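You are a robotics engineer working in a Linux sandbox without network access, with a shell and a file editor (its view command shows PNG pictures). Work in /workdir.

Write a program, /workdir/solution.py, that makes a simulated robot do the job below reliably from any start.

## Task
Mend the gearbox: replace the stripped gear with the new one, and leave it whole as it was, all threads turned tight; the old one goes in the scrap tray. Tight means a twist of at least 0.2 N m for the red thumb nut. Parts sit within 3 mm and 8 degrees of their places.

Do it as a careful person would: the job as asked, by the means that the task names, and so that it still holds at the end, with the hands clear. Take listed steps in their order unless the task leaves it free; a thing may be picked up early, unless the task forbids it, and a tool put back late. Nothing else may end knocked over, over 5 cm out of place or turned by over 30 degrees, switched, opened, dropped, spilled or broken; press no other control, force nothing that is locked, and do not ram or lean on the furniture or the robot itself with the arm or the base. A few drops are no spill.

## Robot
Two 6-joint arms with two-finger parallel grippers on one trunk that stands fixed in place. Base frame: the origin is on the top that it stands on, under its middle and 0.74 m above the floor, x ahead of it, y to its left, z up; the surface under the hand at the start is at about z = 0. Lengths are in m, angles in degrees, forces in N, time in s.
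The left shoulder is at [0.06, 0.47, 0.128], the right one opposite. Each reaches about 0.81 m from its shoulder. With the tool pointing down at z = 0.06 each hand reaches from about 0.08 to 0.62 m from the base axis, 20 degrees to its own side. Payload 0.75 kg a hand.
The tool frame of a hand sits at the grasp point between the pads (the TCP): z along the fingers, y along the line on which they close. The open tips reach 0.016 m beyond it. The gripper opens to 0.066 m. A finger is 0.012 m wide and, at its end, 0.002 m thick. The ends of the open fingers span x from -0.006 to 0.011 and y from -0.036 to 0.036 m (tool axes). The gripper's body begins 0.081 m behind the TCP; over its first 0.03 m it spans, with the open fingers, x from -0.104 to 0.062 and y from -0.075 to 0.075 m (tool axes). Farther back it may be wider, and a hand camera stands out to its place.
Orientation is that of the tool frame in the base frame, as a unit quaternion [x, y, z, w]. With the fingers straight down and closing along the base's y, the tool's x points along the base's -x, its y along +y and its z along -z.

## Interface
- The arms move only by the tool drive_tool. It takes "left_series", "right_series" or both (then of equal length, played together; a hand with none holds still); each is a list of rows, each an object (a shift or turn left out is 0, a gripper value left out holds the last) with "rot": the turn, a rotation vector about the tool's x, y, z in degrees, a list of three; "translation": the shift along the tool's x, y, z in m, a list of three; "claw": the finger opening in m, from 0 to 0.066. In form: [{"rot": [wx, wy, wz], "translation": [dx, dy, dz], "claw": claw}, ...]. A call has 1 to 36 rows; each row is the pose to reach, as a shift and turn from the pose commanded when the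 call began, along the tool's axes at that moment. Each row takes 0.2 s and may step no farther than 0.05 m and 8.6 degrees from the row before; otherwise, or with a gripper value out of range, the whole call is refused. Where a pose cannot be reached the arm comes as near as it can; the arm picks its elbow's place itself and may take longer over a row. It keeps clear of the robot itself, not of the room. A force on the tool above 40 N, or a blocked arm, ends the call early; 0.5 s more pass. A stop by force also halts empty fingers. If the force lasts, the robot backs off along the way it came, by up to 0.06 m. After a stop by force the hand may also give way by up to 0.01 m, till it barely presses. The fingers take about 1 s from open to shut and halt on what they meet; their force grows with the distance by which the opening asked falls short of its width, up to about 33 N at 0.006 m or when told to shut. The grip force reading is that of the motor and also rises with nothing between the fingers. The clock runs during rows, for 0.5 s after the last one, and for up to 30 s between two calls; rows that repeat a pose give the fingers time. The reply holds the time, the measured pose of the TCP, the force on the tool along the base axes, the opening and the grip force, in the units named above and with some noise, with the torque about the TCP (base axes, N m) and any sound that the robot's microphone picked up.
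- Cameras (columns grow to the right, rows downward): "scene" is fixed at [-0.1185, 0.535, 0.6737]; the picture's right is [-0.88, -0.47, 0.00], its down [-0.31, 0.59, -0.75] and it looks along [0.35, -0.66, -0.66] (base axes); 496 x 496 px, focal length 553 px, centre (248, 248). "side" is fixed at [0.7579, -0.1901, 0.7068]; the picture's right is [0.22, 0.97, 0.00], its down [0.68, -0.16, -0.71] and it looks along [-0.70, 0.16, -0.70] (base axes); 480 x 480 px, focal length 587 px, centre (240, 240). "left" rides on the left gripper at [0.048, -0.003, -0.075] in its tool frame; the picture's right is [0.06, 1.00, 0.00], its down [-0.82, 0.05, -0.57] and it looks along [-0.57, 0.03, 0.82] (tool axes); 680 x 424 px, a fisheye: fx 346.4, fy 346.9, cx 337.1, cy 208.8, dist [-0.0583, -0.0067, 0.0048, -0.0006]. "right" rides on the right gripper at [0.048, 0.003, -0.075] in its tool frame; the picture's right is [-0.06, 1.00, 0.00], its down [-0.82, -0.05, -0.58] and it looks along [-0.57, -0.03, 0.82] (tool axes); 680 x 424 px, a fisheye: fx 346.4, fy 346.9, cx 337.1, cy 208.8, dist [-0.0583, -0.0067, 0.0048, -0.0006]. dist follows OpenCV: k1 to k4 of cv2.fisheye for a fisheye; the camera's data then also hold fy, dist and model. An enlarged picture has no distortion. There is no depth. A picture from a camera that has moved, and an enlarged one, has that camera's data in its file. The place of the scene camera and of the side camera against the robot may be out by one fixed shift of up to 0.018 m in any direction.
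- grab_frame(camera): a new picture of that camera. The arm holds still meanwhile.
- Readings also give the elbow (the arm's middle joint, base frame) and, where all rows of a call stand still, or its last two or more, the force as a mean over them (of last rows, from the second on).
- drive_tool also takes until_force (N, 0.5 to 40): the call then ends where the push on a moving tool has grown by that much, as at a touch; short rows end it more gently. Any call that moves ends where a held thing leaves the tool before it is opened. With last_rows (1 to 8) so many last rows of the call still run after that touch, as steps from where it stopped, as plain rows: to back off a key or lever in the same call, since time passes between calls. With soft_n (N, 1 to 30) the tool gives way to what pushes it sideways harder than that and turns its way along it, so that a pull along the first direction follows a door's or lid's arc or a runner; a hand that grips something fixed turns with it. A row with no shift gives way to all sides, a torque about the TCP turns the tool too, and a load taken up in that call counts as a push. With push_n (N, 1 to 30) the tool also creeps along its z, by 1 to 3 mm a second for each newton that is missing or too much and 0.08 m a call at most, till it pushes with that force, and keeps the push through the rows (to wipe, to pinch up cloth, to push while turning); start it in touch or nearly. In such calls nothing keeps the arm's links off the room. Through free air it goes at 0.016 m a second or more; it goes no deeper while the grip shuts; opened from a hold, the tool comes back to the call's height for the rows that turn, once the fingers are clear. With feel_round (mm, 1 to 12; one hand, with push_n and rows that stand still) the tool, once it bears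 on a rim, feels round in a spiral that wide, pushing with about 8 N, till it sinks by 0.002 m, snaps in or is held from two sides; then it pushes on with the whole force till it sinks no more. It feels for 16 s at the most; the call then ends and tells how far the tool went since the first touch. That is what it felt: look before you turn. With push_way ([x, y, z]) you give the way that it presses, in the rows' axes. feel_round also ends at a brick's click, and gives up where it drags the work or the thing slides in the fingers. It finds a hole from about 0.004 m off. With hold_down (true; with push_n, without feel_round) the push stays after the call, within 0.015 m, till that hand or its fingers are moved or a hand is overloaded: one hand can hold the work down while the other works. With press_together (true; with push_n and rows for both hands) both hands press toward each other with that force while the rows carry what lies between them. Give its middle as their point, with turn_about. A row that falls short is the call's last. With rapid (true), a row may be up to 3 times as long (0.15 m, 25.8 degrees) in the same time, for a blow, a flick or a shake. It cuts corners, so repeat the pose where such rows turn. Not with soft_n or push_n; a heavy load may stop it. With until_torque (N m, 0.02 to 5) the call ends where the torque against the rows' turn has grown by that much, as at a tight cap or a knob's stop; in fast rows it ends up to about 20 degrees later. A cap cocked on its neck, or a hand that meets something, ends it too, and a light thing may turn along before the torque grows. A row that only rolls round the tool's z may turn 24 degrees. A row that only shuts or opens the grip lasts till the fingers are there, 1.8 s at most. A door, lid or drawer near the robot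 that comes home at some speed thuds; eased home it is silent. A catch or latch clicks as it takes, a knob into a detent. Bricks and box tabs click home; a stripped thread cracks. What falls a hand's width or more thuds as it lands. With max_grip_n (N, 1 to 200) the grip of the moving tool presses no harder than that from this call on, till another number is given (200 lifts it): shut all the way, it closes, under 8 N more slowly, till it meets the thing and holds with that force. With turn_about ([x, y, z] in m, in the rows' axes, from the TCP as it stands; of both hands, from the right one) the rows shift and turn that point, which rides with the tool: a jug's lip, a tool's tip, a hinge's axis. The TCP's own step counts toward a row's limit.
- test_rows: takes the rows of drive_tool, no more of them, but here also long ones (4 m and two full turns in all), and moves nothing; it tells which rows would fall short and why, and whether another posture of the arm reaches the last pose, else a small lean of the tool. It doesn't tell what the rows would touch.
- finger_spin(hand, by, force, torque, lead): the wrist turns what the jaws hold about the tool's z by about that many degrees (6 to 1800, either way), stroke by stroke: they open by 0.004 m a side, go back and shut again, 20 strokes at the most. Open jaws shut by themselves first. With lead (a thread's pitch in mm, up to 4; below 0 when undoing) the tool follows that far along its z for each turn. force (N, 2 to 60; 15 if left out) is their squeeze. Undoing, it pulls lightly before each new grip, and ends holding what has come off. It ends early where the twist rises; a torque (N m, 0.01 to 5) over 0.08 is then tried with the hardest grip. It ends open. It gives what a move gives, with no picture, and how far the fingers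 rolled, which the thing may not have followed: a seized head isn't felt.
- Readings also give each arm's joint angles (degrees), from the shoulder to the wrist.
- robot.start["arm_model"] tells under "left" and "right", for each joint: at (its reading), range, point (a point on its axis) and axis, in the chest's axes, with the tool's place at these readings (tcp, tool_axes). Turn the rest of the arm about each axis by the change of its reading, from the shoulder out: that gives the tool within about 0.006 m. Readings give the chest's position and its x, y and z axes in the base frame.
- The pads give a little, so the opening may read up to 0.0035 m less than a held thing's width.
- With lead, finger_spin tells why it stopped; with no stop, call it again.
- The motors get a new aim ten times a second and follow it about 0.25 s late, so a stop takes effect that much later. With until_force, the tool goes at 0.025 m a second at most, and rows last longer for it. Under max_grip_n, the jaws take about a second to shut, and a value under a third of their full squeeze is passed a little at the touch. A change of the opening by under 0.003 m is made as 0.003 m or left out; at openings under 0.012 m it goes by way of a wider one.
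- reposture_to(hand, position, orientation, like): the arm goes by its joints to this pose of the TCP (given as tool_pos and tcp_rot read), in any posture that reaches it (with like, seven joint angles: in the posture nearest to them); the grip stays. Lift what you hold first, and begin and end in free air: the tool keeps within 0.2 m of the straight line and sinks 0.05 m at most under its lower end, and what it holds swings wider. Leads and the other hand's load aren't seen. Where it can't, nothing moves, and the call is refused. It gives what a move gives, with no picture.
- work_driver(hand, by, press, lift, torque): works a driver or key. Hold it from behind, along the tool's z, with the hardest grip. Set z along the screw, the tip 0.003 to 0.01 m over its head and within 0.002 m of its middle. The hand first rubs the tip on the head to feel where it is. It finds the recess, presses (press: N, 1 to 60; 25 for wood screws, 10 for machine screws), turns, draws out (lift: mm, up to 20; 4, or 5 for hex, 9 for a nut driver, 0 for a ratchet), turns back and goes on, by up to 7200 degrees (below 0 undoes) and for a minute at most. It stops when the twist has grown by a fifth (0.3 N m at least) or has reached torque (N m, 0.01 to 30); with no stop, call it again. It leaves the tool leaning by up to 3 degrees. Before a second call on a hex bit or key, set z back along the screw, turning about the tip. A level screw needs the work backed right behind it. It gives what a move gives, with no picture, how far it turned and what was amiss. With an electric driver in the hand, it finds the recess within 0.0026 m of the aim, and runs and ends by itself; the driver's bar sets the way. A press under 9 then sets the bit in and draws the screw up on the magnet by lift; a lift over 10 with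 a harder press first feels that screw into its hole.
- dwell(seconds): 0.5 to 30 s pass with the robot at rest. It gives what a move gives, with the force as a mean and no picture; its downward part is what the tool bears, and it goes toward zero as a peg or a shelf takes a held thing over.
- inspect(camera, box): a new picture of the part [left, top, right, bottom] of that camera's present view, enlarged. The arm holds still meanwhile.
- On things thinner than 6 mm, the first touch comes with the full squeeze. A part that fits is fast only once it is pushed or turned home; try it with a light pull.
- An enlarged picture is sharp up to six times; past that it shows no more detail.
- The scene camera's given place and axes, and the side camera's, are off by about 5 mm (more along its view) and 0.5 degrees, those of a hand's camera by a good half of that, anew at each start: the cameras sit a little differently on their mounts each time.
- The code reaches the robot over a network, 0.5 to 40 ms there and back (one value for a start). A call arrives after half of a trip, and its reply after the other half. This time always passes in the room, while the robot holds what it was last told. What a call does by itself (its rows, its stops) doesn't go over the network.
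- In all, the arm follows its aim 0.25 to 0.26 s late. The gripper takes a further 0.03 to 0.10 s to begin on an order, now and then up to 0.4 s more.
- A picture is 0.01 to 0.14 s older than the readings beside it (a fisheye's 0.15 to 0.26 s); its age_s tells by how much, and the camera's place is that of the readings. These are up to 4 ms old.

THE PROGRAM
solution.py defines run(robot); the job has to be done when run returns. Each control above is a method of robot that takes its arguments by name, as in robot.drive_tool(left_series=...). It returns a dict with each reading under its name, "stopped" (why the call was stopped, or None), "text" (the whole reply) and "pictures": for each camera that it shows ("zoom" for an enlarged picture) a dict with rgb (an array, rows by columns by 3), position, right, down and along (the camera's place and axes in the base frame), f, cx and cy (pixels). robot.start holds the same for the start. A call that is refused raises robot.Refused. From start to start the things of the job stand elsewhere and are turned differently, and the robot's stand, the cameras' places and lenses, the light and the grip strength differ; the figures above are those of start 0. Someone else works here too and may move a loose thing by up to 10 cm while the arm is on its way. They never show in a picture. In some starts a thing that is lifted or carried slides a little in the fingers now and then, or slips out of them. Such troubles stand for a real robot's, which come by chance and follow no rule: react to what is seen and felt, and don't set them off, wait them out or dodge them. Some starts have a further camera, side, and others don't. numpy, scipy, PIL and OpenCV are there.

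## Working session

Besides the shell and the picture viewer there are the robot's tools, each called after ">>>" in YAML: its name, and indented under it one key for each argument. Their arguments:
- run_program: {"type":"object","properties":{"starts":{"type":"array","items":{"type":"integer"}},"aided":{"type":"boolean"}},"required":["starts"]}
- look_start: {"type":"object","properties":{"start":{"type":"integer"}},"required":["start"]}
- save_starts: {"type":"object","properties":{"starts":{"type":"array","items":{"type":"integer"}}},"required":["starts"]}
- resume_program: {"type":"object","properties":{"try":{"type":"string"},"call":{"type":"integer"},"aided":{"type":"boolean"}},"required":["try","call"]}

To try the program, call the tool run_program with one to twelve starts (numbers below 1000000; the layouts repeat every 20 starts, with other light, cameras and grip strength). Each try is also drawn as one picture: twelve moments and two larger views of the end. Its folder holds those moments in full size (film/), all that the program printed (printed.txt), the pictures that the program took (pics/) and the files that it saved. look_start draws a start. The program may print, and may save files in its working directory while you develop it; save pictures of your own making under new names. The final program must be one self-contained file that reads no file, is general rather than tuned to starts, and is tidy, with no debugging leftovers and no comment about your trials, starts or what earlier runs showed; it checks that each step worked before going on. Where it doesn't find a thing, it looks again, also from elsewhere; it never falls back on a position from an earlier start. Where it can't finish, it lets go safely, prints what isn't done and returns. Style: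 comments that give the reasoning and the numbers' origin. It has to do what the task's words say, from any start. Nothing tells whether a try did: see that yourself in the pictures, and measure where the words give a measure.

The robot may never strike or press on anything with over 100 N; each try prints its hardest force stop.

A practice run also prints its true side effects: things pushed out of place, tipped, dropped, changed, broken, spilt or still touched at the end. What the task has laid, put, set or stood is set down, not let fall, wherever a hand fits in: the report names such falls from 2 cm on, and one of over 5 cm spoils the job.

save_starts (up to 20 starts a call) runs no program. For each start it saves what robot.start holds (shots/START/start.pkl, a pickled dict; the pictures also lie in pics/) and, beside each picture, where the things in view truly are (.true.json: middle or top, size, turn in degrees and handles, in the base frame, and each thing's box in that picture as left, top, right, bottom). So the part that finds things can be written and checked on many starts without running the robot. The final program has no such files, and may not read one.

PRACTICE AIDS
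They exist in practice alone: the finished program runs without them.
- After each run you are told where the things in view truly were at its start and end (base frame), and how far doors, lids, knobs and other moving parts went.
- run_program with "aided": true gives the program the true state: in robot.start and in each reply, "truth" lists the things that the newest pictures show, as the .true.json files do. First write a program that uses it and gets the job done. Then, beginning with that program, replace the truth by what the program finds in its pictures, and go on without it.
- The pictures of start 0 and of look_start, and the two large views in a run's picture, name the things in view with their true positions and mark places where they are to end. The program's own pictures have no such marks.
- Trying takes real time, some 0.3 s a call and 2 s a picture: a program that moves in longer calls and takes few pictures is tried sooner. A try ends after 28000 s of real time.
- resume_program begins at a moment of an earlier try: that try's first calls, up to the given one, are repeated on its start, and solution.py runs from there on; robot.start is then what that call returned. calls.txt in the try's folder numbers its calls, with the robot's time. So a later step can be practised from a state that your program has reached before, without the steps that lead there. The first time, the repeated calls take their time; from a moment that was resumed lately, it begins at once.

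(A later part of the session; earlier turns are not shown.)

```bash
cd /workdir/dev; cat src/50_arm.py; cat src/70_plan.py
```

```text
# ---------------------------------------------------------------- the arms

LOG = []  # DEV
def about(axis, angles):
    """Rotation matrices about the y (1) or z (2) axis, for any shape of angles."""
    a, b = (axis + 1) % 3, (axis + 2) % 3
    turn = np.zeros(np.shape(angles) + (3, 3))
    turn[..., axis, axis] = 1
    turn[..., a, a] = turn[..., b, b] = np.cos(angles)
    turn[..., b, a] = np.sin(angles)
    turn[..., a, b] = -turn[..., b, a]
    return turn


def hand_turn(yaw, lean=0.0):
    """Tool orientation. At yaw 0 the fingers close along y and the camera is on the -x side.

    A lean turns the tool about the closing line, so the pads stay upright;
    above zero it moves the wrist away from the camera's side.
    """
    return about(2, yaw) @ about(1, np.pi + np.asarray(lean))


class Chain:
    """Kinematics of one arm (waist, shoulder, elbow, roll, pitch, roll), sized from the robot's own model."""

    JOINTS = [0, 1, 3, 4, 5, 6]  # the third of the seven readings is a dummy
    # The robot's guard against itself halts the waist at 77 degrees and the elbow
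    # from 154, and near zero pitch the two rolls fall into line. Plans keep clear of all three.
    WAIST_LIMIT, ELBOW_LIMIT, LEAST_PITCH = 75 * DEG, 148 * DEG, 15 * DEG

    def __init__(self, start, side):
        model = start["arm_model"][side]
        points = np.array(model["point"])[self.JOINTS]
        self.shoulder = points[1] + start["chest position"]
        self.sense = np.sign(model["axis"][0][2])
        upper = points[2] - points[1]
        self.upper, self.fore, self.hand = norm(upper), norm(points[4] - points[2]), norm(model["tcp"] - points[4])
        ahead = np.cross(model["axis"][1], UP)
        self.crook = np.arctan2(upper @ ahead, upper[2]) - model["at"][1] * DEG
        self.low, self.high = (np.radians(model["range"])[self.JOINTS] + (4 * DEG, -4 * DEG)).T
        self.high[0], self.high[2], self.low[4] = self.WAIST_LIMIT, self.ELBOW_LIMIT, self.LEAST_PITCH

    def links(self, q):
        """The elbow's and the wrist's places and the tool's orientation."""
        waist = about(2, self.sense * q[0])
        forearm = waist @ about(1, q[1] + q[2])
        elbow = self.shoulder + self.upper * waist @ (np.sin(q[1] + self.crook), 0, np.cos(q[1] + self.crook))
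        turn = forearm @ about(2, self.sense * q[3]) @ about(1, q[4]) @ about(2, self.sense * q[5])
        return elbow, elbow + self.fore * forearm[:, 2], turn

    def pose(self, q):
        _, wrist, turn = self.links(q)
        return frame(turn, wrist + self.hand * turn[:, 2])

    def joints(self, poses):
        """Joint angles, elbow up, for one pose or a stack. Out of reach, the arm comes out straight."""
        x, y, z = np.moveaxis(poses[..., :3, 3] - self.hand * poses[..., :3, 2] - self.shoulder, -1, 0)
        a, b, waist = self.upper, self.fore, np.arctan2(y, x)
        bend = np.arccos(np.clip((x * x + y * y + z * z - a * a - b * b) / (2 * a * b), -1, 1))
        rise = np.arctan2(np.hypot(x, y), z) - np.arctan2(b * np.sin(bend), a + b * np.cos(bend))
        w = np.swapaxes(about(2, waist) @ about(1, rise + bend), -1, -2) @ poses[..., :3, :3]
        rolls = np.arctan2(w[..., 1, 2], w[..., 0, 2]), np.arctan2(w[..., 2, 1], -w[..., 2, 0])
        return np.stack([self.sense * waist, rise - self.crook, bend + self.crook,
                         self.sense * rolls[0], np.arccos(np.clip(w[..., 2, 2], -1, 1)), self.sense * rolls[1]], -1)

    def allows(self, q, leeway=0.0):
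        bent = q[..., 2] - self.crook > 25 * DEG - 10 * leeway  # a nearly straight arm cannot correct its reach
        return np.all((q >= self.low - leeway) & (q <= self.high + leeway), -1) & bent & (np.abs(q[..., 3]) < 80 * DEG)


class Arm:
    """Moves one arm by its joints, allowing for their friction and for what the pictures calibrate.

    The true joint angles are the read ones plus offsets that stay the same
    through a job. What these do not explain is a small "local" error of the
    tool's pose, which is forgotten as the hand moves on.
    """

    LOCAL = np.r_[[0.0006] * 3, [0.15 * DEG] * 3]

    def __init__(self, robot, side, belief):
        self.robot, self.side, self.belief = robot, side, belief
        self.chain = Chain(robot.start, side)
        belief.add((side, "joints"), np.radians([0.6, 0.6, 0.7, 2.5, 2.5, 2.5]))
        belief.add((side, "mount"), [0.003] * 3 + [0.005] * 3)
        belief.add((side, "local"), self.LOCAL)
        self.sign = s = 1 if side == "left" else -1
        self.mount = frame(squared_up([[s * 0.060, -0.8165, -0.5743], [0.9982, s * 0.049, s * 0.0347], [0, -0.5753, 0.818]]),
                           (0.0477, -s * 0.003, -0.075))
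        self.q = self.goal = None
        self.note(robot.start)
        self.aim, self.aim_known = self.q + self.sag(self.q), False
        # How far an aim must lead before its joint slides, backward and forward; every free move refines it.
        self.slip = np.outer((-1, 1), np.radians([0.15, 0.9, 0.5, 0.15, 0.25, 0.25]))

    def note(self, reply):
        """Takes in a reply. Joint angles (read to 0.1 degree) and tool pose (0.1 mm) refine each other."""
        q = np.radians(reply[self.side + "_joint angles"])[Chain.JOINTS]
        read = frame(Rotation.from_quat(reply[self.side + "_tcp_rot"]).as_matrix(), reply[self.side + "_tool_pos"])
        miss, slope = jacobian(lambda v: np.repeat([1e4, 500], 3) * gap(read, self.chain.pose(v)), q)
        q -= np.linalg.solve(slope.T @ slope + np.eye(6) / (0.1 * DEG) ** 2, slope.T @ miss)
        if self.q is not None:
            keep = np.exp(-norm(q - self.q) / (40 * DEG))
            self.belief.loosen((self.side, "local"), self.LOCAL * np.sqrt(1 - keep ** 2), keep)
        self.q, self.width = q, reply[self.side + "_width"]
        self.stopped = "was stopped by force" if reply.get("stopped") else "could not reach" if "out of reach" in reply.get("text", "") else None
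        self.force, self.torque = np.array(reply[self.side + "_force"]), np.array(reply[self.side + "_torque"])

    def tool_at(self, q, x=None):
        return nudged(self.chain.pose(q + self.belief.of((self.side, "joints"), x)), self.belief.of((self.side, "local"), x))

    @property
    def tool(self):
        return self.tool_at(self.q)

    def lens(self, x=None):
        """The camera's pose in the tool's frame."""
        return nudged(self.mount, self.belief.of((self.side, "mount"), x))

    def joints_for(self, goals):
        local = self.belief.of((self.side, "local"))
        goals = np.array(goals, float)
        goals[..., :3, :3] = rotation(-local[3:]) @ goals[..., :3, :3]
        goals[..., :3, 3] -= local[:3]
        return self.chain.joints(goals) - self.belief.of((self.side, "joints"))

    def play(self, aims, claw=None):
        """Sends joint aims as rows, cut finer where a step is more than a row may take.

        With a `claw`, the arm first eases off, so that the hand does not
        spring or creep, and the fingers move before the aims follow.
        """
        path = [self.aim]
        for aim in ([] if claw is None else [self.eased()] * 2) + list(aims):
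            step = gap(self.chain.pose(aim), self.chain.pose(path[-1]))
            most = 23 * DEG if np.array_equal(aim[:5], path[-1][:5]) else 8 * DEG
            path += list(np.linspace(path[-1], aim, 1 + int(max(1, np.ceil(norm(step[:3]) / 0.045), np.ceil(norm(step[3:]) / most))))[1:])
        for first in range(1, len(path), 36):
            origin, rows, turn = inverse(self.chain.pose(self.aim)), [], np.zeros(3)
            for aim in path[first:first + 36]:
                step = origin @ self.chain.pose(aim)
                short = rotvec(step)
                turn = min(short, short * (1 - 2 * np.pi / max(norm(short), 1e-9)), key=lambda v: norm(v - turn))
                rows.append({"translation": step[:3, 3].round(6).tolist(), "rot": np.degrees(turn).round(4).tolist()})
            if claw is not None and first == 1:
                next(row for before, row in zip(rows, rows[1:]) if row == before)["claw"] = float(claw)
            self.note(self.robot.drive_tool(**{self.side + "_series": rows}))
            self.aim = aim.copy()
            LOG.append((self.side, np.array(path[first - 1:first + 36]), self.q, self.force, self.torque, self.width, self.stopped))  # DEV
            if self.stopped:
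                self.aim, self.aim_known = self.q, False  # the robot now aims about where the tool stands
                return

    def restate_aim(self):
        """Rows count from the robot's last aim, which it never tells. In free air, this sets it outright."""
        pose = self.chain.pose(self.q + self.sag(self.q))
        try:
            self.note(self.robot.reposture_to(hand=self.side, position=pose[:3, 3].tolist(), like=np.degrees(np.insert(self.q, 2, 0)).tolist(),
                                              orientation=Rotation.from_matrix(pose[:3, :3]).as_quat().tolist()))
            self.aim, self.aim_known = self.chain.joints(pose), True
        except self.robot.Refused:
            pass  # the guess is near enough to go on with, and the next crossing tries again

    def sag(self, q):
        """Aim minus angle that holds the arm's weight, from the shoulder's and the elbow's lag at many reaches."""
        upper, fore = np.sin(q[1] + self.chain.crook), np.sin(q[1] + q[2])
        return np.radians([0, -0.85 * upper - 0.95 * fore, -0.3 * fore, 0, 0, 0])

    def eased(self):
        """The aim in the middle of the joints' friction, at which the tool pushes on nothing."""
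        return self.q + self.sag(self.q) + self.slip.mean(0)

    def give(self):
        """How far to aim past a touch for a light push: half a degree at the shoulder or elbow, some 3 to 6 N."""
        rates = (self.joints_for(raised(self.tool, 0.001)) - self.q)[1:3] / 0.001
        return np.clip(0.5 * DEG / np.abs(rates).max(), 0.0015, 0.004)

    def follow(self, path, touching=False, rest=2, claw=None):
        """Leads the joints along a path, each aim running ahead of its joint by the slip.

        With a `claw` the fingers move first. At the end `rest` rows hold still,
        and unless the tool is `touching` something, the lag left refines the slip.
        """
        self.goal, stands, way, aims = self.tool_at(path[-1]), self.q, np.full(6, -1), []
        lead = (self.aim if claw is None else self.eased()) - self.q - self.sag(self.q)
        lead = np.clip(lead, *(self.slip + 0.15 * np.outer((1, -1), self.slip[1] - self.slip[0])))
        for q in path:
            moves = np.abs(q - stands) > np.radians([0.04, 0.06, 0.06, 0.12, 0.12, 0.2])
            way, stands = np.where(moves, q > stands, way), np.where(moves, q, stands)
            lead = np.where(moves, self.slip[way, range(6)], lead)
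            if not aims and len(path) > 1:
                aims.append(self.q + self.sag(self.q) + lead)  # take up the slack first, so that all joints start together
            aims.append(stands + self.sag(stands) + lead)
        self.play(aims + aims[-1:] * rest, claw)
        if not touching and not self.stopped:
            lag = self.aim - self.q - self.sag(self.q)
            for j in np.flatnonzero(way >= 0):
                self.slip[way[j], j] += 0.5 * (lag[j] - self.slip[way[j], j])
            lack = np.maximum(self.slip[0] - self.slip[1] + 0.1 * DEG, 0)
            self.slip += np.outer((-0.5, 0.5), lack)

    def line(self, goal, step=0.02, **options):
        """Moves the tool straight to a pose, `step` metres to a row."""
        start = self.tool
        way = gap(goal, start)
        n = int(max(1, np.ceil(norm(way[:3]) / step), np.ceil(norm(way[3:]) / (6 * DEG))))
        self.follow(self.joints_for([nudged(start, way * (k + 1) / n) for k in range(n)]), **options)

    def settle(self, goal, across=0.0008, tries=6):
        """Works the tool onto a pose in free air. Says whether it is there, to `across` sideways."""
        for n in range(tries + 1):
            miss = gap(goal @ frame(at=TIP), self.tool @ frame(at=TIP))
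            there = norm(miss[:2]) < across and abs(miss[2]) < 2 * across and norm(miss[3:]) < 0.4 * DEG + 5 * across
            if there or n == tries or self.stopped:
                return there
            self.follow([self.joints_for(goal)])

    def grip(self, opening):
        self.play([], opening)

    def picture(self):
        """A new picture, with the fingers masked. The pause lets the picture's age pass with the arm at rest."""
        self.note(self.robot.dwell(seconds=0.5))
        view = View(self.robot.grab_frame(camera=self.side)["pictures"][self.side])
        view.arm, view.q, view.width = self, self.q, self.width
        view.pose = self.tool @ self.lens()
        hide_fingers(view, self.tool, self.width)
        return view


# ---------------------------------------------------------------- planning

HEADROOM = STUD_TOP + 0.018  # the hand and its load cross the bench no lower than this
SLACKS = (0.004, 0.0015)  # room round the fingers: ample where it can be had, else tight; the hand's body gets three times that
SPARE_OPENING = 0.012
TURNS = np.array([flat(0, 0, 0, yaw) for yaw in np.radians(np.arange(-180, 180, 7.5))])
# The bridge's holes let it rock by 4 degrees on the studs, which spares the arm some reach.
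CANTS = np.radians([0, -1.5, 1.5, -3, 3])


def grip_pose(model, yaw=0.0, lean=0.0, slide=0.0):
    """The tool's pose in a part's frame. `slide` moves the grip along the bridge.

    The fingers' lowest corner stays at the model's tip height, and the pads'
    middle line meets the part's axis. A nut sits on the tool's own axis
    instead, so that rolling the wrist turns it.
    """
    turn = hand_turn(yaw, lean)
    beyond = (model.grip_height - model.tip_height - TIP_HALF_WIDTH * abs(np.sin(lean))) / np.cos(lean)
    return frame(turn, (0, slide, model.grip_height) + turn @ ((0, 0, beyond) - TIP * (model is not NUT, 1, 1)))


def grips(model):
    """Ways to hold a part, the most upright first.

    Close to the robot the waist's limit calls for a lean. One that tips the
    camera down is better than one that tips it up.
    """
    if model is BRIDGE:
        ways = lattice((-90, 90), span(50, 5), span(0.06, 0.02))
    else:
        ways = lattice([0], span(50, 2.5), [0])
    costs = np.abs(ways) @ (0, 0.1, 40) + 0.7 * (ways[:, 1] < 0)
    return (grip_pose(model, *ways[k] * (DEG, DEG, 1)) for k in np.argsort(costs, kind="stable"))


def hand_points(*openings):
    """Points on the hand in the tool's frame, with the fingers at each opening, and how many slacks of room each needs."""
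    fingers = np.vstack([on_finger(FINGER_SKIN, side, opening) for side in (-1, 1) for opening in openings])
    return np.vstack([fingers, BODY_POINTS]), np.r_[np.ones(len(fingers)), np.full(len(BODY_POINTS), 3)]


class Planner(Sight):
    """Chooses arms, grips, places and ways that are within reach and touch nothing."""

    def __init__(self, robot):
        super().__init__(robot)
        self.bad_spots = []  # places on the mat that turned out to be taken
        self.bad_poses = []  # poses that a hand failed to get to in the present step

    def load(self, arm):
        return next((part for part in self.parts if part.hand is arm), None)

    def is_clear(self, points, room, bodies):
        """Whether points keep their room from everything. Solids count from the bench up, so the way straight up is clear too."""
        floor = self.ground.heights[self.ground.cells(points)] + np.maximum(room - 0.005, -0.001)  # the fingers may brush the mat
        if (points[:, 2] < floor).any():
            return False
        for pose, solids in bodies:
            tops = np.array(solids)[:, 6:] + pose[2, 3]
            low = points[:, 2] < tops.max() + room
            near = plan_distances(solids, carry(inverse(pose), points[low])) < room[low]
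            if (near & (points[low, 2] < tops + np.maximum(room[low] - 0.003, 0.0003))).any():
                return False
        return True

    def best_site(self, arm, part, grip, sites, costs, slack, leeway=0.0):
        """The cheapest of the part's possible poses that this arm, holding it so, can come down on. Gives (cost, site)."""
        tools = sites @ grip
        q = arm.joints_for(tools)
        usable = arm.chain.allows(q, leeway)
        for bad in self.bad_poses:
            usable &= (norm(tools[:, :2, 3] - bad[:2, 3]) > 0.015) | (norm(tools[:, :3, 0] - bad[:3, 0]) > 20 * DEG)
        usable = np.flatnonzero(usable)
        above = tools[usable]
        above[:, 2, 3] += np.maximum(HEADROOM - sites[usable, 2, 3], 0)
        usable = usable[arm.chain.allows(arm.joints_for(above), leeway)]
        # Little roll keeps moves short, and a well bent arm holds its line best.
        costs = (costs + 0.15 * np.abs(q[:, 5]) + 1.5 * np.maximum(90 * DEG - q[:, 2], 0))[usable]
        points, shares = hand_points(part.model.across, part.model.across + SPARE_OPENING)
        bodies = self.bodies(part) if len(usable) else []
        for k in np.argsort(costs)[:100]:
            if self.is_clear(carry(tools[usable[k]], points), slack * shares, bodies):
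                return costs[k], sites[usable[k]]
        return None

    def sites_at(self, part, pose):
        """A part's poses at one place, with their costs: a wheel may lie any way round, and the bridge may rock."""
        if part.model is BRIDGE:
            return np.array([pose @ frame(rotation([0, cant, 0])) for cant in CANTS]), 40 * np.abs(CANTS)
        return pose @ TURNS, np.zeros(len(TURNS))

    def seat_sites(self, part):
        return self.sites_at(part, self.gearbox() @ part.seat)

    def tray_sites(self, part):
        """The tray's floor, its middle first; the wheel stays 6 mm from the walls."""
        spots = lattice(span(0.026, 0.013), span(0.016, 0.016), [TRAY.floor])
        sites = np.concatenate([flat(*carry(self.tray.pose, spot)[:2], TRAY.floor) @ TURNS for spot in spots])
        return sites, np.repeat(100 * norm(spots[:, :2]), len(TURNS))

    def parking_sites(self, part):
        """Bare mat near the part's seat, with room for the fingers all round."""
        bare = ndimage.binary_closing(self.ground.ever_bare, np.ones((3, 3))) & ~self.ground.covered(self.bodies(part), 0.008)
        rooms = [ndimage.distance_transform_edt(mask) * Ground.CELL for mask in (bare, bare & self.ground.now_bare)]
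        spots = lattice(np.arange(0.06, 0.5, 0.02), span(0.42, 0.02), [0])
        turns = TURNS[::2] if part.model is BRIDGE else TURNS[::4]
        sites = np.repeat(turns[None], len(spots), 0)
        sites[..., :3, 3] = spots[:, None]
        sites = sites.reshape(-1, 4, 4)
        _, _, dx, dy, radius, _, _ = part.model.plan[0]
        spine = self.ground.cells(sites[:, None, :3, 3] + sites[:, None, :3, 1] * span(dy, 0.022)[:, None])
        room, fresh = (r[spine].min(1) - radius - dx for r in rooms)
        away = lambda point: norm(sites[:, :2, 3] - point[:2])
        costs = 10 * away((self.gearbox() @ part.seat)[:3, 3]) + 100 * np.maximum(0.03 - room, 0) + 2 * (fresh < 0.008)
        costs += sum(5 * (away(spot) < 0.06) for spot in self.bad_spots)
        costs += sum(30 * np.maximum(0.24 - away(arm.chain.shoulder), 0) for arm in self.arms)  # a folded arm has few grips
        if part.model is BRIDGE:
            costs += 0.3 * np.abs(np.arctan2(sites[:, 1, 0], sites[:, 0, 0]))
        return sites[room > 0.012], costs[room > 0.012]

    def choose_grip(self, part, goals):
        """An arm and its pose on the part, such that it can also put the part on one of the goals."""
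        pose = self.pose_of(part)
        starts = self.sites_at(part, flat(*pose[:3, 3], yaw_of(pose)))
        for slack in SLACKS:
            for grip in grips(part.model):
                plans = []
                for arm in self.arms:
                    take = self.best_site(arm, part, grip, *starts, slack)
                    put = take and self.best_site(arm, part, grip, *goals, slack)
                    if put:
                        plans.append((take[0] + put[0], arm, take[1] @ grip))
                if plans:
                    return min(plans, key=lambda plan: plan[0])[1:]
        return None

    def choose_site(self, part, goals):
        """Where the part goes, as it now lies in the fingers. That differs a little from the plan, hence the leeway."""
        for slack, leeway in [(slack, 0) for slack in SLACKS] + [(0.001, DEG)]:
            found = self.best_site(part.hand, part, inverse(part.in_hand), *goals, slack, leeway)
            if found:
                return found[1]
        return None

    def choose_strokes(self, nut):
        """An arm and its poses through the longest stroke, up to half a turn counterclockwise, in which it can follow the nut."""
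        # The fingers' ends stay 6.5 mm over the bridge, for open fingers that sank beside it would push the case.
        pose = flat(*self.pose_of(nut)[:2, 3], BRIDGE_TOP + 0.0065 - NUT.tip_height)
        points, shares = hand_points(NUT.across, NUT.across + SPARE_OPENING)
        bodies, best = self.bodies(nut), None
        for lean, arm in ((lean, arm) for lean in np.radians(span(40, 2.5)) for arm in self.arms):
            tools = pose @ TURNS @ grip_pose(NUT, 0, lean)
            q = arm.joints_for(tools)
            good = arm.chain.allows(q)
            for k in np.flatnonzero(good):
                good[k] = self.is_clear(carry(tools[k], points), 0.003 * shares, bodies)
            for first in np.flatnonzero(good):
                run = (first + np.arange(25)) % len(TURNS)
                whole = good[run] & np.r_[True, np.abs(np.diff(q[run, 5])) < np.pi]  # the roll cannot pass its own end
                run = run[np.cumprod(whole) > 0]
                cost = 24 / len(run) + 4 * abs(lean) + (lean != 0) + 0.5 * (lean < 0) \
                    + 0.15 * abs(q[run, 5].mean()) + 1.5 * max(90 * DEG - q[first, 2], 0)
                if len(run) > 4 and (best is None or cost < best[0]):
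                    best = cost, arm, tools[run]
        if best is None:
            raise Trouble(f"no arm can turn the {nut.name}")
        return best[1:]

    def vantage(self, arm, point, distance, yaw):
        """A pose near that yaw whose camera has the point in the free upper part of its picture."""
        sight = arm.lens()[:3, :3] @ (0, -np.sin(20 * DEG), np.cos(20 * DEG))
        ways = lattice(np.radians(np.arange(-180, 180, 15)), np.radians(np.arange(-30, 41, 5)))
        points, shares = hand_points(0.066)
        for way in sorted(ways, key=lambda way: abs(wrapped(way[0] - yaw)) + 2 * abs(way[1] - 5 * DEG)):
            turn = hand_turn(*way)
            tool = frame(turn, point - turn @ (distance * sight + arm.lens()[:3, 3]))
            if arm.chain.allows(arm.joints_for(tool)) and self.is_clear(carry(tool, points), 0.008 * shares, self.bodies()):
                return tool
        return None

    def way_to(self, arm, goal, opening, headroom=HEADROOM):
        """Joint angles for going straight up, across and straight down. Where something is in the way, the hand goes over or before it."""
        points, shares = hand_points(arm.width, opening or arm.width)
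        load = self.load(arm)
        if load:
            points = np.vstack([points, carry(load.in_hand, skin(load.model.solids))])
            shares = np.pad(shares, (0, len(points) - len(shares)), constant_values=2)
        lowest = lambda tool: carry(tool, points)[:, 2].min()

        def upright(tool):
            rise = max(headroom - lowest(tool), 0)
            return [raised(tool, height) for height in np.linspace(0, rise, 2 + int(rise / 0.02))]

        up, down = upright(arm.tool), upright(goal)[::-1]
        ends = arm.joints_for([up[-1], down[0]])
        share = np.linspace(0, 1, 2 + int(np.abs((ends[1] - ends[0]) / np.radians([4, 4, 5, 7, 7, 7])).max()))
        line = np.interp(share, (0, 1), (lowest(up[-1]), lowest(down[0])))
        level = [raised(tool, height - lowest(tool)) for tool, height in zip(map(arm.tool_at, np.linspace(*ends, len(share))), line)]
        nearest, bodies = min(up[-1][0, 3], down[0][0, 3]), self.bodies()
        for slack, hump, pull, steep in lattice((0.004, 0.001), (0, 0.05, 0.1, 0.15, 0.2), (0, 1), (4, 100)):
            corners = [nudged(tool, weight * np.r_[pull * min(nearest - tool[0, 3], 0), 0, hump, 0, 0, 0])
                       for tool, weight in zip(level, np.minimum(steep * np.minimum(share, 1 - share), 1))]
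            across = [nudged(a, gap(b, a) * t) for a, b in zip(corners, corners[1:])
                      for t in np.linspace(0, 1, 1 + int(norm(gap(b, a)[:3]) / 0.045), endpoint=False)] + corners[-1:]
            if all(arm.chain.allows(arm.joints_for(tool), 1.5 * DEG) and self.is_clear(carry(tool, points), slack * shares, bodies)
                   for tool in across[1:-1]):
                return [arm.joints_for(stretch) for stretch in (up, across, down)]
        self.bad_poses.append(goal)
        raise Trouble(f"there is no free way for the {arm.side} hand")
```

```bash
cd /workdir/dev; cat src/60_sight.py
```

```text
# ---------------------------------------------------------------- what the robot knows of the bench

def is_pale(rgb, mat):
    return (np.ptp(rgb, axis=-1) < 0.3 * light(rgb)) & ~is_mat(rgb) & (light(rgb) > 0.95 * mat)


def is_black(rgb, mat):
    return (np.ptp(rgb, axis=-1) < 0.35 * light(rgb)) & ~is_mat(rgb) & (light(rgb) < 0.95 * mat)


def is_brown(rgb, mat):
    return (tint(rgb, "red") > 0.15) & (tint(rgb, "yellow") > 0.1)


def is_red(rgb, mat=None):
    return (tint(rgb, "red") > 0.4) & (tint(rgb, "yellow") < 0.15)


def is_blue(rgb, mat=None):
    return tint(rgb, "blue") > 0.25


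class Part:
    """A loose thing. It is on its `seat` in the gearbox, in a `hand`, or lies at `pose` (None while it is lost)."""

    def __init__(self, name, model, colour, seat=None):
        self.name, self.model, self.colour, self.seat = name, model, colour, seat
        self.seated, self.hand, self.in_hand, self.pose = seat is not None, None, None, None
        self.near = None  # where it was last known to be


def refine(view, model, pose, spread, reach, rise, turn):
    """Fits a model to the picture near a pose (base frame). Gives the pose and the fit.

    Teeth and lobes repeat, so a search first finds the right one: `reach`
    sideways, `rise` along the line of sight and `turn` about the upright.
    The fit, with the prior `spread`, starts from the best few finds.
    """
    camera, eye = inverse(view.pose), carry(inverse(pose), view.pose[:3, 3])
    edges = model.edges(eye)
    shown = np.flatnonzero(view.shows(view.project(carry(pose, edges.points))))
    if len(shown) < 20:
        return pose, Fit(np.zeros(6), None)
    sparse = edges.only(np.random.default_rng(0).permutation(shown)[:120])
    radius, step = norm(sparse.points[:, :2]).max(), max(2.5 * norm(eye) / view.focal[0], 0.0007)
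    tries = lattice(span(reach, step), span(reach, step), span(rise, step * norm(eye) / radius),
                    span(min(turn, model.period / 2 - step / radius / 2), step / radius))
    poses = np.tile(np.eye(4), (len(tries), 1, 1))
    poses[:, :3, :3] = about(2, tries[:, 3])
    poses[:, :3, 3] = tries[:, :3] + tries[:, 2:3] * np.r_[eye[:2] / eye[2], 0]
    poses = pose @ poses
    scores = np.concatenate([outline_scores(view, sparse, camera @ poses[k:k + 2000], 0.6 * step) for k in range(0, len(poses), 2000)])
    fits = [fit_edges(view, [model.edges], lambda x: [camera @ nudged(pose, x)], np.zeros(6), np.diag(np.square(spread)),
                      (4, 3, 2), gap(poses[k], pose)) for k in np.argsort(-scores)[:3]]
    fit = max(fits, key=lambda f: f.met)
    return nudged(pose, fit.x), fit


class Ground:
    """The bench from above: where pictures showed bare mat, and how high all else may stand."""

    CELL = 0.0025

    def __init__(self):
        self.corner = np.array([-0.1, -0.6])
        self.shape = (320, 480)
        self.points = np.c_[self.corner + self.CELL * lattice(*map(np.arange, self.shape)), np.zeros(np.prod(self.shape))]
        self.forget()

    def forget(self):
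        self.ever_bare, self.now_bare = np.zeros((2, *self.shape), bool)
        self.heights = np.zeros(self.shape)

    def cells(self, points):
        return tuple(np.moveaxis(np.clip((points[..., :2] - self.corner) / self.CELL + 0.5, 0, np.add(self.shape, -1)).astype(int), -1, 0))

    def sample(self, view, height=0.0):
        """The picture's colours on a level plane, and which cells it shows no flatter than 25 degrees."""
        sight = self.points + height * UP - view.pose[:3, 3]
        at = view.pixels(sight @ view.pose[:3, :3])
        shown = view.shows(at) & (-sight[:, 2] > 0.42 * norm(sight))
        return view.colours(at).reshape(*self.shape, 3), shown.reshape(self.shape)

    def take_in(self, view):
        colours, shown = self.sample(view)
        bare = is_mat(colours) & shown
        self.ever_bare |= bare
        self.now_bare[shown] = bare[shown]

    def covered(self, bodies, margin):
        inside = [plan_distances(solids, carry(inverse(pose), self.points)).min(0) < margin for pose, solids in bodies]
        return np.any(inside, 0).reshape(self.shape)

    def looks_bare(self, view, pose, model):
        """Whether the picture shows only mat where the model is to stand, as far as it shows that place."""
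        colours, shown = self.sample(view)
        return (self.covered([(pose, model.plan)], 0.004) & shown & ~is_mat(colours)).sum() < 25  # cells; a nut covers 100

    def raise_unknown(self, known):
        """Whatever is neither mat nor known may be the leaflet, which leans away from the robot at 60 degrees."""
        unknown = ndimage.binary_opening(~(self.ever_bare | self.covered(known, 0.010)), np.ones((7, 7)))
        unknown[:self.cells(np.array([0.07, 0]))[0]] = False  # behind the shoulders there is only the robot
        height = np.zeros(self.shape[1])
        for k, row in enumerate(unknown):
            self.heights[k] = height = row * np.clip(height + 1.8 * self.CELL, 0.02, 0.28)
        self.heights = ndimage.maximum_filter(self.heights, 5)

    def likeness(self, view, model, colour, height):
        """Scores places and turns, 0 to 1, by how the model's plan has the colour and its surroundings do not."""
        colours, shown = self.sample(view, height)
        mat = shown & is_mat(colours)
        field = (shown * (colour(colours, np.median(light(colours[mat])) if mat.any() else 100) - 0.5)).astype(np.float32)
        radius = norm(skin(model.plan)[:, :2]).max()
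        offsets = span(radius + 0.03, self.CELL)
        around = lattice(offsets, offsets, [0])
        best, turns = np.zeros(self.shape), np.zeros(self.shape)
        for yaw in [0] if isinstance(model, Wheel) else np.arange(0, np.pi, 0.006 / radius):
            distance = plan_distances(model.plan, carry(flat(0, 0, 0, -yaw), around)).min(0)
            inside, ring = distance < -0.002, np.abs(distance - 0.005 - 0.4 * model.thickness) < 0.004
            kernel = (inside / inside.sum() - ring / ring.sum()).reshape(len(offsets), -1)
            score = cv2.filter2D(field, -1, kernel, borderType=cv2.BORDER_CONSTANT)
            turns, best = np.where(score > best, yaw, turns), np.maximum(score, best)
        peaks = np.flatnonzero((best > 0.45) & (best == ndimage.maximum_filter(best, 15)))
        return sorted(((best.flat[k], flat(*self.points[k, :2], 0, turns.flat[k])) for k in peaks), key=lambda find: -find[0])


NEAR, FAR = (8, 4, 3), (24, 12, 6, 3, 3)  # search ranges in pixels, for a good and for a rough first guess


class Sight:
    """Calibration and the places of things, as the hand cameras show them."""

    def __init__(self, robot):
        self.belief = Belief()
        self.ground = Ground()
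        self.arms = [Arm(robot, side, self.belief) for side in ("left", "right")]
        self.belief.add("fixture", [0.03, 0.03, 0.1])
        self.found = False
        self.belief.add("case", [0.0008, 0.0008, 0.4 * DEG])
        seats = [flat(0, y, z) for y, z in zip(SHAFT_Y, SHOULDER_Z)]
        self.old = Part("stripped gear", GEAR, is_brown, seats[0])
        self.new = Part("new gear", GEAR, is_pale, seats[0])
        self.new.seated = False
        self.middle = Part("middle gear", GEAR, is_black, seats[1])
        self.output = Part("output gear", GEAR, is_pale, seats[2])
        self.bridge = Part("bridge", BRIDGE, is_blue, flat(0, 0, POST_TOP))
        self.nuts = [Part(name + " nut", NUT, is_red, flat(0, y, BRIDGE_TOP)) for name, y in zip(("first", "second"), STUD_Y)]
        self.tray = Part("scrap tray", TRAY, is_red)
        self.parts = [self.old, self.new, self.middle, self.output, self.bridge, *self.nuts, self.tray]

    def fixture(self, x=None):
        a, b, yaw = self.belief.of("fixture", x)
        return flat(a, b, 0, yaw)

    def gearbox(self, x=None):
        a, b, yaw = self.belief.of("case", x)
        return self.fixture(x) @ flat(a, b, 0, yaw)

    def pose_of(self, part):
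        if part.hand:
            return part.hand.tool @ part.in_hand
        return self.gearbox() @ part.seat if part.seated else part.pose

    def gearbox_solids(self, without=None):
        """The case and what is seated in it, in the gearbox's frame."""
        shifts = [(p.model.solids, p.seat[:3, 3]) for p in self.parts if p.seated and p is not without]
        return CASE_SOLIDS + [np.add(solid, (x, y, 0, 0, 0, z, z)) for solids, (x, y, z) in shifts for solid in solids]

    def bodies(self, without=None):
        """Everything of known shape that stands on the bench, as (pose, solids)."""
        loose = [(p.pose, p.model.solids) for p in self.parts if not (p.seated or p.hand or p.pose is None or p is without)]
        own = [(np.eye(4), MAST)] + [(flat(*arm.chain.shoulder[:2]), FOOT) for arm in self.arms]
        return own + [(self.gearbox(), [FIXTURE] + self.gearbox_solids(without))] * self.found + loose

    def place_camera(self, view):
        view.pose = view.arm.tool_at(view.q) @ view.arm.lens()

    def sight_fingers(self, view):
        """Finds how the camera sits on the hand from the fingers' outline."""
        edges = finger_edges(view.width)
        bare, view.free = view.free, np.ones_like(view.free)
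        fit = fit_edges(view, [lambda eye: edges], lambda x: [inverse(view.arm.lens(x))], self.belief.x, self.belief.cov, (20, 8, 4, 3))
        view.free = bare
        view.fits.append(fit)  # DEV
        return self.accept(view, fit, 0.75)

    def accept(self, view, fit, share):
        if fit.share < share or fit.met < 40:
            return False
        self.belief.x, self.belief.cov = fit.x, fit.cov
        self.place_camera(view)
        return True

    def fit_gearbox(self, view, mean, guess, reaches):
        """Fits the fixture and the case; this calibrates the arm as well."""
        solids, arm = self.gearbox_solids(), view.arm

        def unhidden(outline):
            def model(eye):
                edges = outline(eye)
                return edges.only(~hidden_by(solids, eye, edges.points))
            return model

        def place(x):
            camera = inverse(arm.tool_at(view.q, x) @ arm.lens(x))
            return camera @ self.fixture(x), camera @ self.gearbox(x)

        fit = fit_edges(view, [unhidden(fixture_edges), unhidden(case_edges)], place, mean, self.belief.cov, reaches, guess)
        view.fits.append(fit)  # DEV
        return fit

    def sight_gearbox(self, view):
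        """Says whether the gearbox was seen about where it is thought to be."""
        return any(self.accept(view, self.fit_gearbox(view, self.belief.x, None, reaches), 0.65) for reaches in (NEAR, FAR))

    def discover_gearbox(self, views):
        """Finds the shut gearbox anywhere in these pictures, by its blue bridge with a red nut on each end.

        The case looks alike from both ends and only its fixture does not, so
        both ways round are fitted and the best fit of all decides.
        """
        fits = []
        for view in views:
            for _, pose in self.ground.likeness(view, BRIDGE, lambda rgb, mat: is_blue(rgb) | is_red(rgb), BRIDGE_TOP)[:2]:
                pose, fit = refine(view, BRIDGE, raised(pose, POST_TOP), np.r_[[0.01] * 3, 0.01, 0.01, 0.1], 0.006, 0, 3 * DEG)
                for flip in (0, np.pi) if fit.share > 0.3 else ():
                    guess = self.belief.x.copy()
                    self.belief.of("fixture", guess)[:] = *pose[:2, 3], wrapped(yaw_of(pose) + flip)
                    fits.append((view, self.fit_gearbox(view, self.belief.x if self.found else guess, guess, FAR)))
        say("   discover", [(round(f.share, 2), f.met) for _, f in fits])  # DEV
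        seen = bool(fits) and self.accept(*max(fits, key=lambda find: find[1].met * find[1].share), 0.75)
        self.found |= seen
        return seen

    def sight_part(self, view, part, reach=0.006, rise=0.0):
        """Fits a part where it is thought to be. Gives its pose, or None if it is not seen there."""
        pose, fit = refine(view, part.model, self.pose_of(part), np.r_[0.005, 0.005, 0.002 + rise, [0.5 * DEG] * 2, 30 * DEG],
                           reach, rise, np.pi if isinstance(part.model, Wheel) else 4 * DEG)
        view.fits.append(fit)  # DEV
        say("   part", part.name, round(fit.share, 2), mm(gap(pose, self.pose_of(part))[:3]), "z", mm(pose[2, 3]))  # DEV
        if fit.share < 0.55 or fit.met < 30:
            return None
        if part.seated and view.gearbox_seen and part is not self.bridge:
            # A picture gives a wheel's distance to 2.5 mm but its pin's place to 0.7 mm, so it slides along the line of sight to the pin.
            ray = carry(pose, part.model.thickness * UP) - view.pose[:3, 3]
            ray /= norm(ray)
            pose[:3, 3] += ray * (gap(self.pose_of(part), pose)[:2] @ ray[:2]) / (ray[:2] @ ray[:2] + (0.7 / 2.5) ** 2)
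            say("      on pin", mm(gap(pose, self.pose_of(part))[:3]))  # DEV
        return self.label_end(view, pose) if part is self.bridge and not part.seated else pose

    def label_end(self, view, pose):
        """The bridge's pose, turned end for end if the picture shows its white label at the other end."""
        at = view.project([carry(pose, BRIDGE.label * (1, end, 1)) for end in (1, -1)])
        white = view.shows(at).all(1) * (0.6 - is_blue(view.colours(at)).mean(1))
        return pose @ flat(0, 0, 0, np.pi * (white[1] > white[0] + 0.3))

    def suspects(self, view, part):
        """Places where the picture has the part's colour and size, on the mat and not taken by another part."""
        finds = self.ground.likeness(view, part.model, part.colour, part.model.thickness / 2)
        others = [self.pose_of(p) for p in self.parts if p is not part and p.model is part.model and not p.hand]
        ring = (norm(skin(part.model.plan)[:, :2]).max() + 0.012) * radial(np.arange(24) * 15 * DEG)
        return [(score, pose) for score, pose in finds
                if self.ground.ever_bare[self.ground.cells(pose[:3, 3] + ring)].mean() > 0.4
                and all(other is None or norm(other[:2, 3] - pose[:2, 3]) > 0.015 for other in others)]

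    def sight_load(self, view, part):
        """Fits the held part in the fingers, where it may have slid or tipped about the closing line. Says whether it was seen."""
        tool, pivot = view.arm.tool, frame(at=carry(part.in_hand, part.model.grip_height * UP))
        finds = []
        for tip, reach in [(0, 0.003), (0, 0.008)] + [(tip * way, 0.005) for tip in (7, 14, 21, 28) for way in (1, -1)]:
            guess = tool @ pivot @ frame(about(1, tip * DEG)) @ inverse(pivot) @ part.in_hand
            finds.append(refine(view, part.model, guess, np.r_[[0.002] * 3, [3 * DEG] * 2, 30 * DEG], reach, reach,
                                2 * DEG if part.model is BRIDGE else np.pi))
            if finds[-1][1].share > 0.85:
                break
        pose, fit = max(finds, key=lambda find: find[1].share * (find[1].met >= 25))
        view.fits.append(fit)  # DEV
        seen = fit.share > 0.6 and fit.met >= 25
        say("   load", part.name, round(fit.share, 2), mm(gap(inverse(tool) @ pose, part.in_hand)[:3]), "tilt", round(np.arccos(min(1, (inverse(tool) @ pose)[:3, 2] @ part.in_hand[:3, 2])) / DEG, 1), "w", mm(view.width), len(finds))  # DEV
        if seen:
            part.in_hand = inverse(tool) @ pose
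        return seen
```

```bash
cd /workdir/dev; sed -n 1,260p src/80_job.py
```

```text
# ---------------------------------------------------------------- the job

# A nut runs 6.2 turns, at 1 mm each, between the thread's start and the bridge.
THREAD_TURNS, THREAD_START = 6.2, BRIDGE_TOP + 0.006
# The twist to reach, over the joints' friction: well above the 0.2 N m asked, and below the 0.55 at which the pads slip.
TIGHT = 0.34
TRIES = 8  # for each step


class Mender(Planner):
    """The steps of the job. Each checks its result and raises Trouble where it failed."""

    def __init__(self, robot):
        super().__init__(robot)
        self.robot, self.resting = robot, set()
        self.steps = self.plan_steps()

    # ------------------------------------------------------------ moving and looking

    def travel(self, arm, goal, opening=None):
        """Takes a hand to a pose, after the other has made room."""
        for other in self.arms:
            if other is not arm:
                self.rest(other)
        self.resting.discard(arm)
        self.cross(arm, goal, opening)

    def cross(self, arm, goal, opening):
        # Until the bench is mapped, the hands stay as high as they began.
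        up, across, down = self.way_to(arm, goal, opening, HEADROOM if self.found else 0.22)
        if norm(up[-1] - up[0]) > DEG:
            arm.follow(up[1:], touching=True, rest=0)
            self.check(arm)
        if not arm.aim_known:
            arm.restate_aim()
        arm.follow(np.vstack([across[1:], down[1:]]), claw=None if opening is None or abs(opening - arm.width) < 0.002 else opening)
        if not arm.stopped and norm(gap(goal, arm.tool)[:3]) > 0.015:
            arm.aim_known, arm.stopped = False, "fell short of its place"
        self.check(arm)

    def rest(self, arm):
        """Parks a hand straight ahead of its shoulder, out of the other's reach."""
        if arm not in self.resting:
            self.cross(arm, frame(hand_turn(0), arm.chain.shoulder + (0.2, -0.03 * arm.sign, 0.13)), None)
            self.resting.add(arm)

    def check(self, arm):
        """Raises Trouble if the hand has lost its load or its last move was cut short."""
        load = self.load(arm)
        if load and arm.width < load.model.across - 0.006:
            load.near, load.hand, load.pose = arm.tool[:2, 3], None, None
            raise Trouble(f"the {load.name} slipped out of the fingers")
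        if arm.stopped:
            self.bad_poses.append(arm.goal)
            raise Trouble(f"the {arm.side} hand {arm.stopped}")

    def look(self, arm):
        """Takes a picture and updates the load's pose in the fingers, the calibration and the map from it."""
        view, load = arm.picture(), self.load(arm)
        self.check(arm)
        if load:
            upright = load.in_hand[:3, 2]
            view.load_seen = self.sight_load(view, load)
            if upright @ load.in_hand[:3, 2] < np.cos(4 * DEG):
                raise Trouble(f"the {load.name} has tipped in the fingers")  # the hand needs another pose for it
            for solid in load.model.solids:
                view.hide(carry(self.pose_of(load), skin([solid])), 3 if view.load_seen else 20)
        view.gearbox_seen = self.sight_gearbox(view)
        self.ground.take_in(view)
        return view

    def overlook(self, arm, side=0.21):
        """Poses high up whose pictures together cover this arm's half of the bench, each a strip above the fingers."""
        for lean in (-14, 5, 24):
            turn = hand_turn(0, lean * DEG)
            yield frame(turn, (0.2, side * arm.sign, 0.49) + arm.chain.hand * turn[:, 2])

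    # ------------------------------------------------------------ finding things

    def survey(self):
        """Finds the gearbox, calibrates both arms on it, maps the bench and finds the tray and the new gear."""
        views = []
        for side in (0.21, 0.15, 0.3):
            for arm in self.arms:
                for pose in self.overlook(arm, side):
                    self.cross(arm, pose, 0.066)
                    views.append(arm.picture())
                    self.sight_fingers(views[-1])
            for view in views:
                self.place_camera(view)
            if self.discover_gearbox(views):
                break
        else:
            raise Trouble("the gearbox was not found")
        for view in views:
            self.place_camera(view)
            self.sight_gearbox(view) or self.discover_gearbox([view])
        self.map_bench(views)
        for arm in self.arms:
            sightings = 0
            for distance, yaw in ((0.25, 0), (0.19, 60), (0.19, -60), (0.22, 30), (0.22, -30)):
                pose = self.vantage(arm, carry(self.gearbox(), (0, 0.03 * arm.sign, 0.03)), distance, yaw * DEG)
                if pose is not None and sightings < 3:
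                    self.travel(arm, pose)
                    views.append(arm.picture())
                    self.sight_fingers(views[-1])
                    sightings += self.sight_gearbox(views[-1]) or self.discover_gearbox(views[-1:])
            if not sightings:
                raise Trouble(f"the {arm.side} camera does not make out the gearbox")
        self.map_bench(views)

    def map_bench(self, views):
        self.ground.forget()
        for view in views:
            self.place_camera(view)
            self.ground.take_in(view)
        for part in (self.tray, self.new):
            finds = [find for view in views for find in self.suspects(view, part)]
            part.pose = max(finds, key=lambda find: find[0])[1] if finds else None
        self.ground.raise_unknown([(pose, TRAY.plan if solids is TRAY.solids else solids) for pose, solids in self.bodies()])

    def search(self, part):
        """Looks for a part that is not where it was thought to be: near there first, then over the whole bench."""
        point = np.r_[self.gearbox()[:2, 3] if part.near is None else part.near, 0]
        arms = sorted(self.arms, key=lambda arm: norm(arm.chain.shoulder - point))
        seat = None if part.seat is None else self.gearbox() @ part.seat
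        if seat is not None and norm(seat[:2, 3] - point[:2]) < 0.08 and self.find_on_seat(part, arms):
            return
        poses = [(arm, self.vantage(arm, point, 0.3, yaw * DEG)) for arm in arms for yaw in (0, 90, -90)]
        for arm, pose in poses + [(arm, pose) for arm in arms for pose in self.overlook(arm)]:
            if pose is not None:
                self.travel(arm, pose, None if self.load(arm) else 0.066)
                view = self.look(arm)
                finds = [find for find in self.suspects(view, part) if find[0] > 0.6]
                if finds:
                    part.pose = self.label_end(view, finds[0][1]) if part is self.bridge else finds[0][1]
                    return
        raise Trouble(f"the {part.name} was not found")

    def find_on_seat(self, part, arms):
        """A part that slips out over its shaft or stud slides back down it."""
        for arm in arms:
            pose = self.vantage(arm, (self.gearbox() @ part.seat)[:3, 3], 0.14, 0)
            if pose is not None:
                self.travel(arm, pose, 0.066)
                view = self.look(arm)
                part.seated = True
                part.seated = self.sight_part(view, part, 0.002, 0.008) is not None
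                return part.seated
        return False

    def mislay(self, part):
        part.near, part.seated, part.pose = self.pose_of(part)[:2, 3], False, None
        raise Trouble(f"the {part.name} is not where it was")

    # ------------------------------------------------------------ taking and putting

    def clear_height(self, part):
        """How far over its grip the hand is clear of a part and of the pin that it sits on."""
        return max(part.model.height + 0.02, (part.model.pin_top + 0.01 - part.seat[2, 3]) * part.seated)

    def take(self, part, goals):
        """Picks a part up, with a grip that suits where it is to go."""
        plan = self.choose_grip(part, goals(part)) or self.choose_grip(part, self.parking_sites(part))
        if plan is None:
            self.bad_poses.clear()
            raise Trouble(f"no hand can take the {part.name}")
        (arm, tool), model, planned = plan, part.model, self.pose_of(part)
        opening = model.across + SPARE_OPENING
        self.travel(arm, raised(tool, self.clear_height(part)), opening)
        pose = self.sight_part(self.look(arm), part, *((0.002, 0.008) if part.seated else (0.010, 0)))
        if pose is None:
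            self.mislay(part)
        if not part.seated:
            part.pose = pose
        twist = wrapped(yaw_of(pose) - yaw_of(planned)) if model is BRIDGE else 0
        if abs(twist) > 10 * DEG:
            raise Trouble("the bridge lies the other way round")
        tool = flat(*pose[:3, 3], twist) @ flat(*-planned[:3, 3]) @ tool
        above = raised(tool, model.height - model.tip_height + 0.004)
        arm.line(above, 0.01)
        arm.settle(above, 0.0012)
        if not arm.stopped:
            arm.line(tool, 0.005, touching=True)
        if norm(gap(tool, arm.tool)[:3]) < 0.005:
            arm.settle(tool, 0.001, 4)
        if arm.stopped or norm(gap(tool, arm.tool)[:3]) > 0.003:
            self.bad_poses.append(tool)
            raise Trouble(f"the fingers do not get down round the {part.name}")
        arm.grip(0)
        if abs(arm.width - model.across) > 0.003:
            arm.grip(opening)
            raise Trouble(f"the fingers missed the {part.name}")
        closing = arm.tool[:3, 1]
        pose = nudged(pose, np.r_[0, 0, 0, np.cross(closing, UP) * closing[2]])  # the pads square the part up between them
        was_seated, part.in_hand = part.seated, inverse(arm.tool) @ pose
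        part.hand, part.seated = arm, False
        if was_seated:
            self.draw_off(part)

    def draw_off(self, part):
        """Lifts a part off its shaft or studs, after a light pull has shown that it is free."""
        arm, start = part.hand, part.hand.tool
        arm.line(raised(start, 0.006 + 2 * arm.give()), 0.002, touching=True)
        self.check(arm)
        if arm.tool[2, 3] - start[2, 3] < 0.003:
            arm.line(start, 0.003, touching=True)
            self.let_go(part, True)
            raise Trouble(f"the {part.name} is still fast")
        arm.line(raised(start, part.model.pin_top + 0.008 - part.seat[2, 3]), 0.004, touching=True, rest=0)
        self.check(arm)

    def lower(self, part, over, bottom):
        """Leads the held part down until it stands, pushing harder only where it sticks. Gives its height.

        over(height) is the tool's pose with the part's underside at that height.
        """
        arm, pushes = part.hand, 1
        height = lambda: self.pose_of(part)[2, 3]
        arm.line(over(bottom + 0.001), 0.004, touching=True)
        for _ in range(8):
            self.check(arm)
            before, give = height(), arm.give()
            arm.line(over(before - pushes * give), 0.002, touching=True, rest=1)
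            if before - height() < 0.35 * give:
                pushes += 1
                if height() < bottom + 0.0015 or pushes > 3:
                    break
        self.check(arm)
        say("   lowered", mm(height() - bottom), arm.force)  # DEV
        return height()

    def let_go(self, part, seated):
        """Opens the fingers and lifts them clear."""
        arm, pose = part.hand, self.pose_of(part)
        arm.grip(part.model.across + SPARE_OPENING)
        part.hand, part.seated, part.pose = None, seated, flat(*pose[:3, 3], yaw_of(pose))
        arm.line(raised(arm.tool, self.clear_height(part)), 0.008, touching=True)

    def set_down(self, part, goals):
        """Stands the held part on the mat or in the tray."""
        arm, site = part.hand, self.choose_site(part, goals(part))
        if site is None:
            self.bad_poses.clear()
            if goals == self.tray_sites:
                self.set_down(part, self.parking_sites)
            raise Trouble(f"the {part.name} cannot be set down with this grip")
        over = lambda height: raised(site, height - site[2, 3]) @ inverse(part.in_hand)
        self.travel(arm, over(0.055))
        view = self.look(arm)
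        if goals == self.tray_sites:
            pose = self.sight_part(view, self.tray, 0.012)
            if pose is None:
                self.mislay(self.tray)
            site[:2, 3] += pose[:2, 3] - self.tray.pose[:2, 3]
            self.tray.pose = flat(*pose[:2, 3], 0, yaw_of(pose))
        elif not self.ground.looks_bare(view, site, part.model):
            self.bad_spots.append(site[:2, 3])
```

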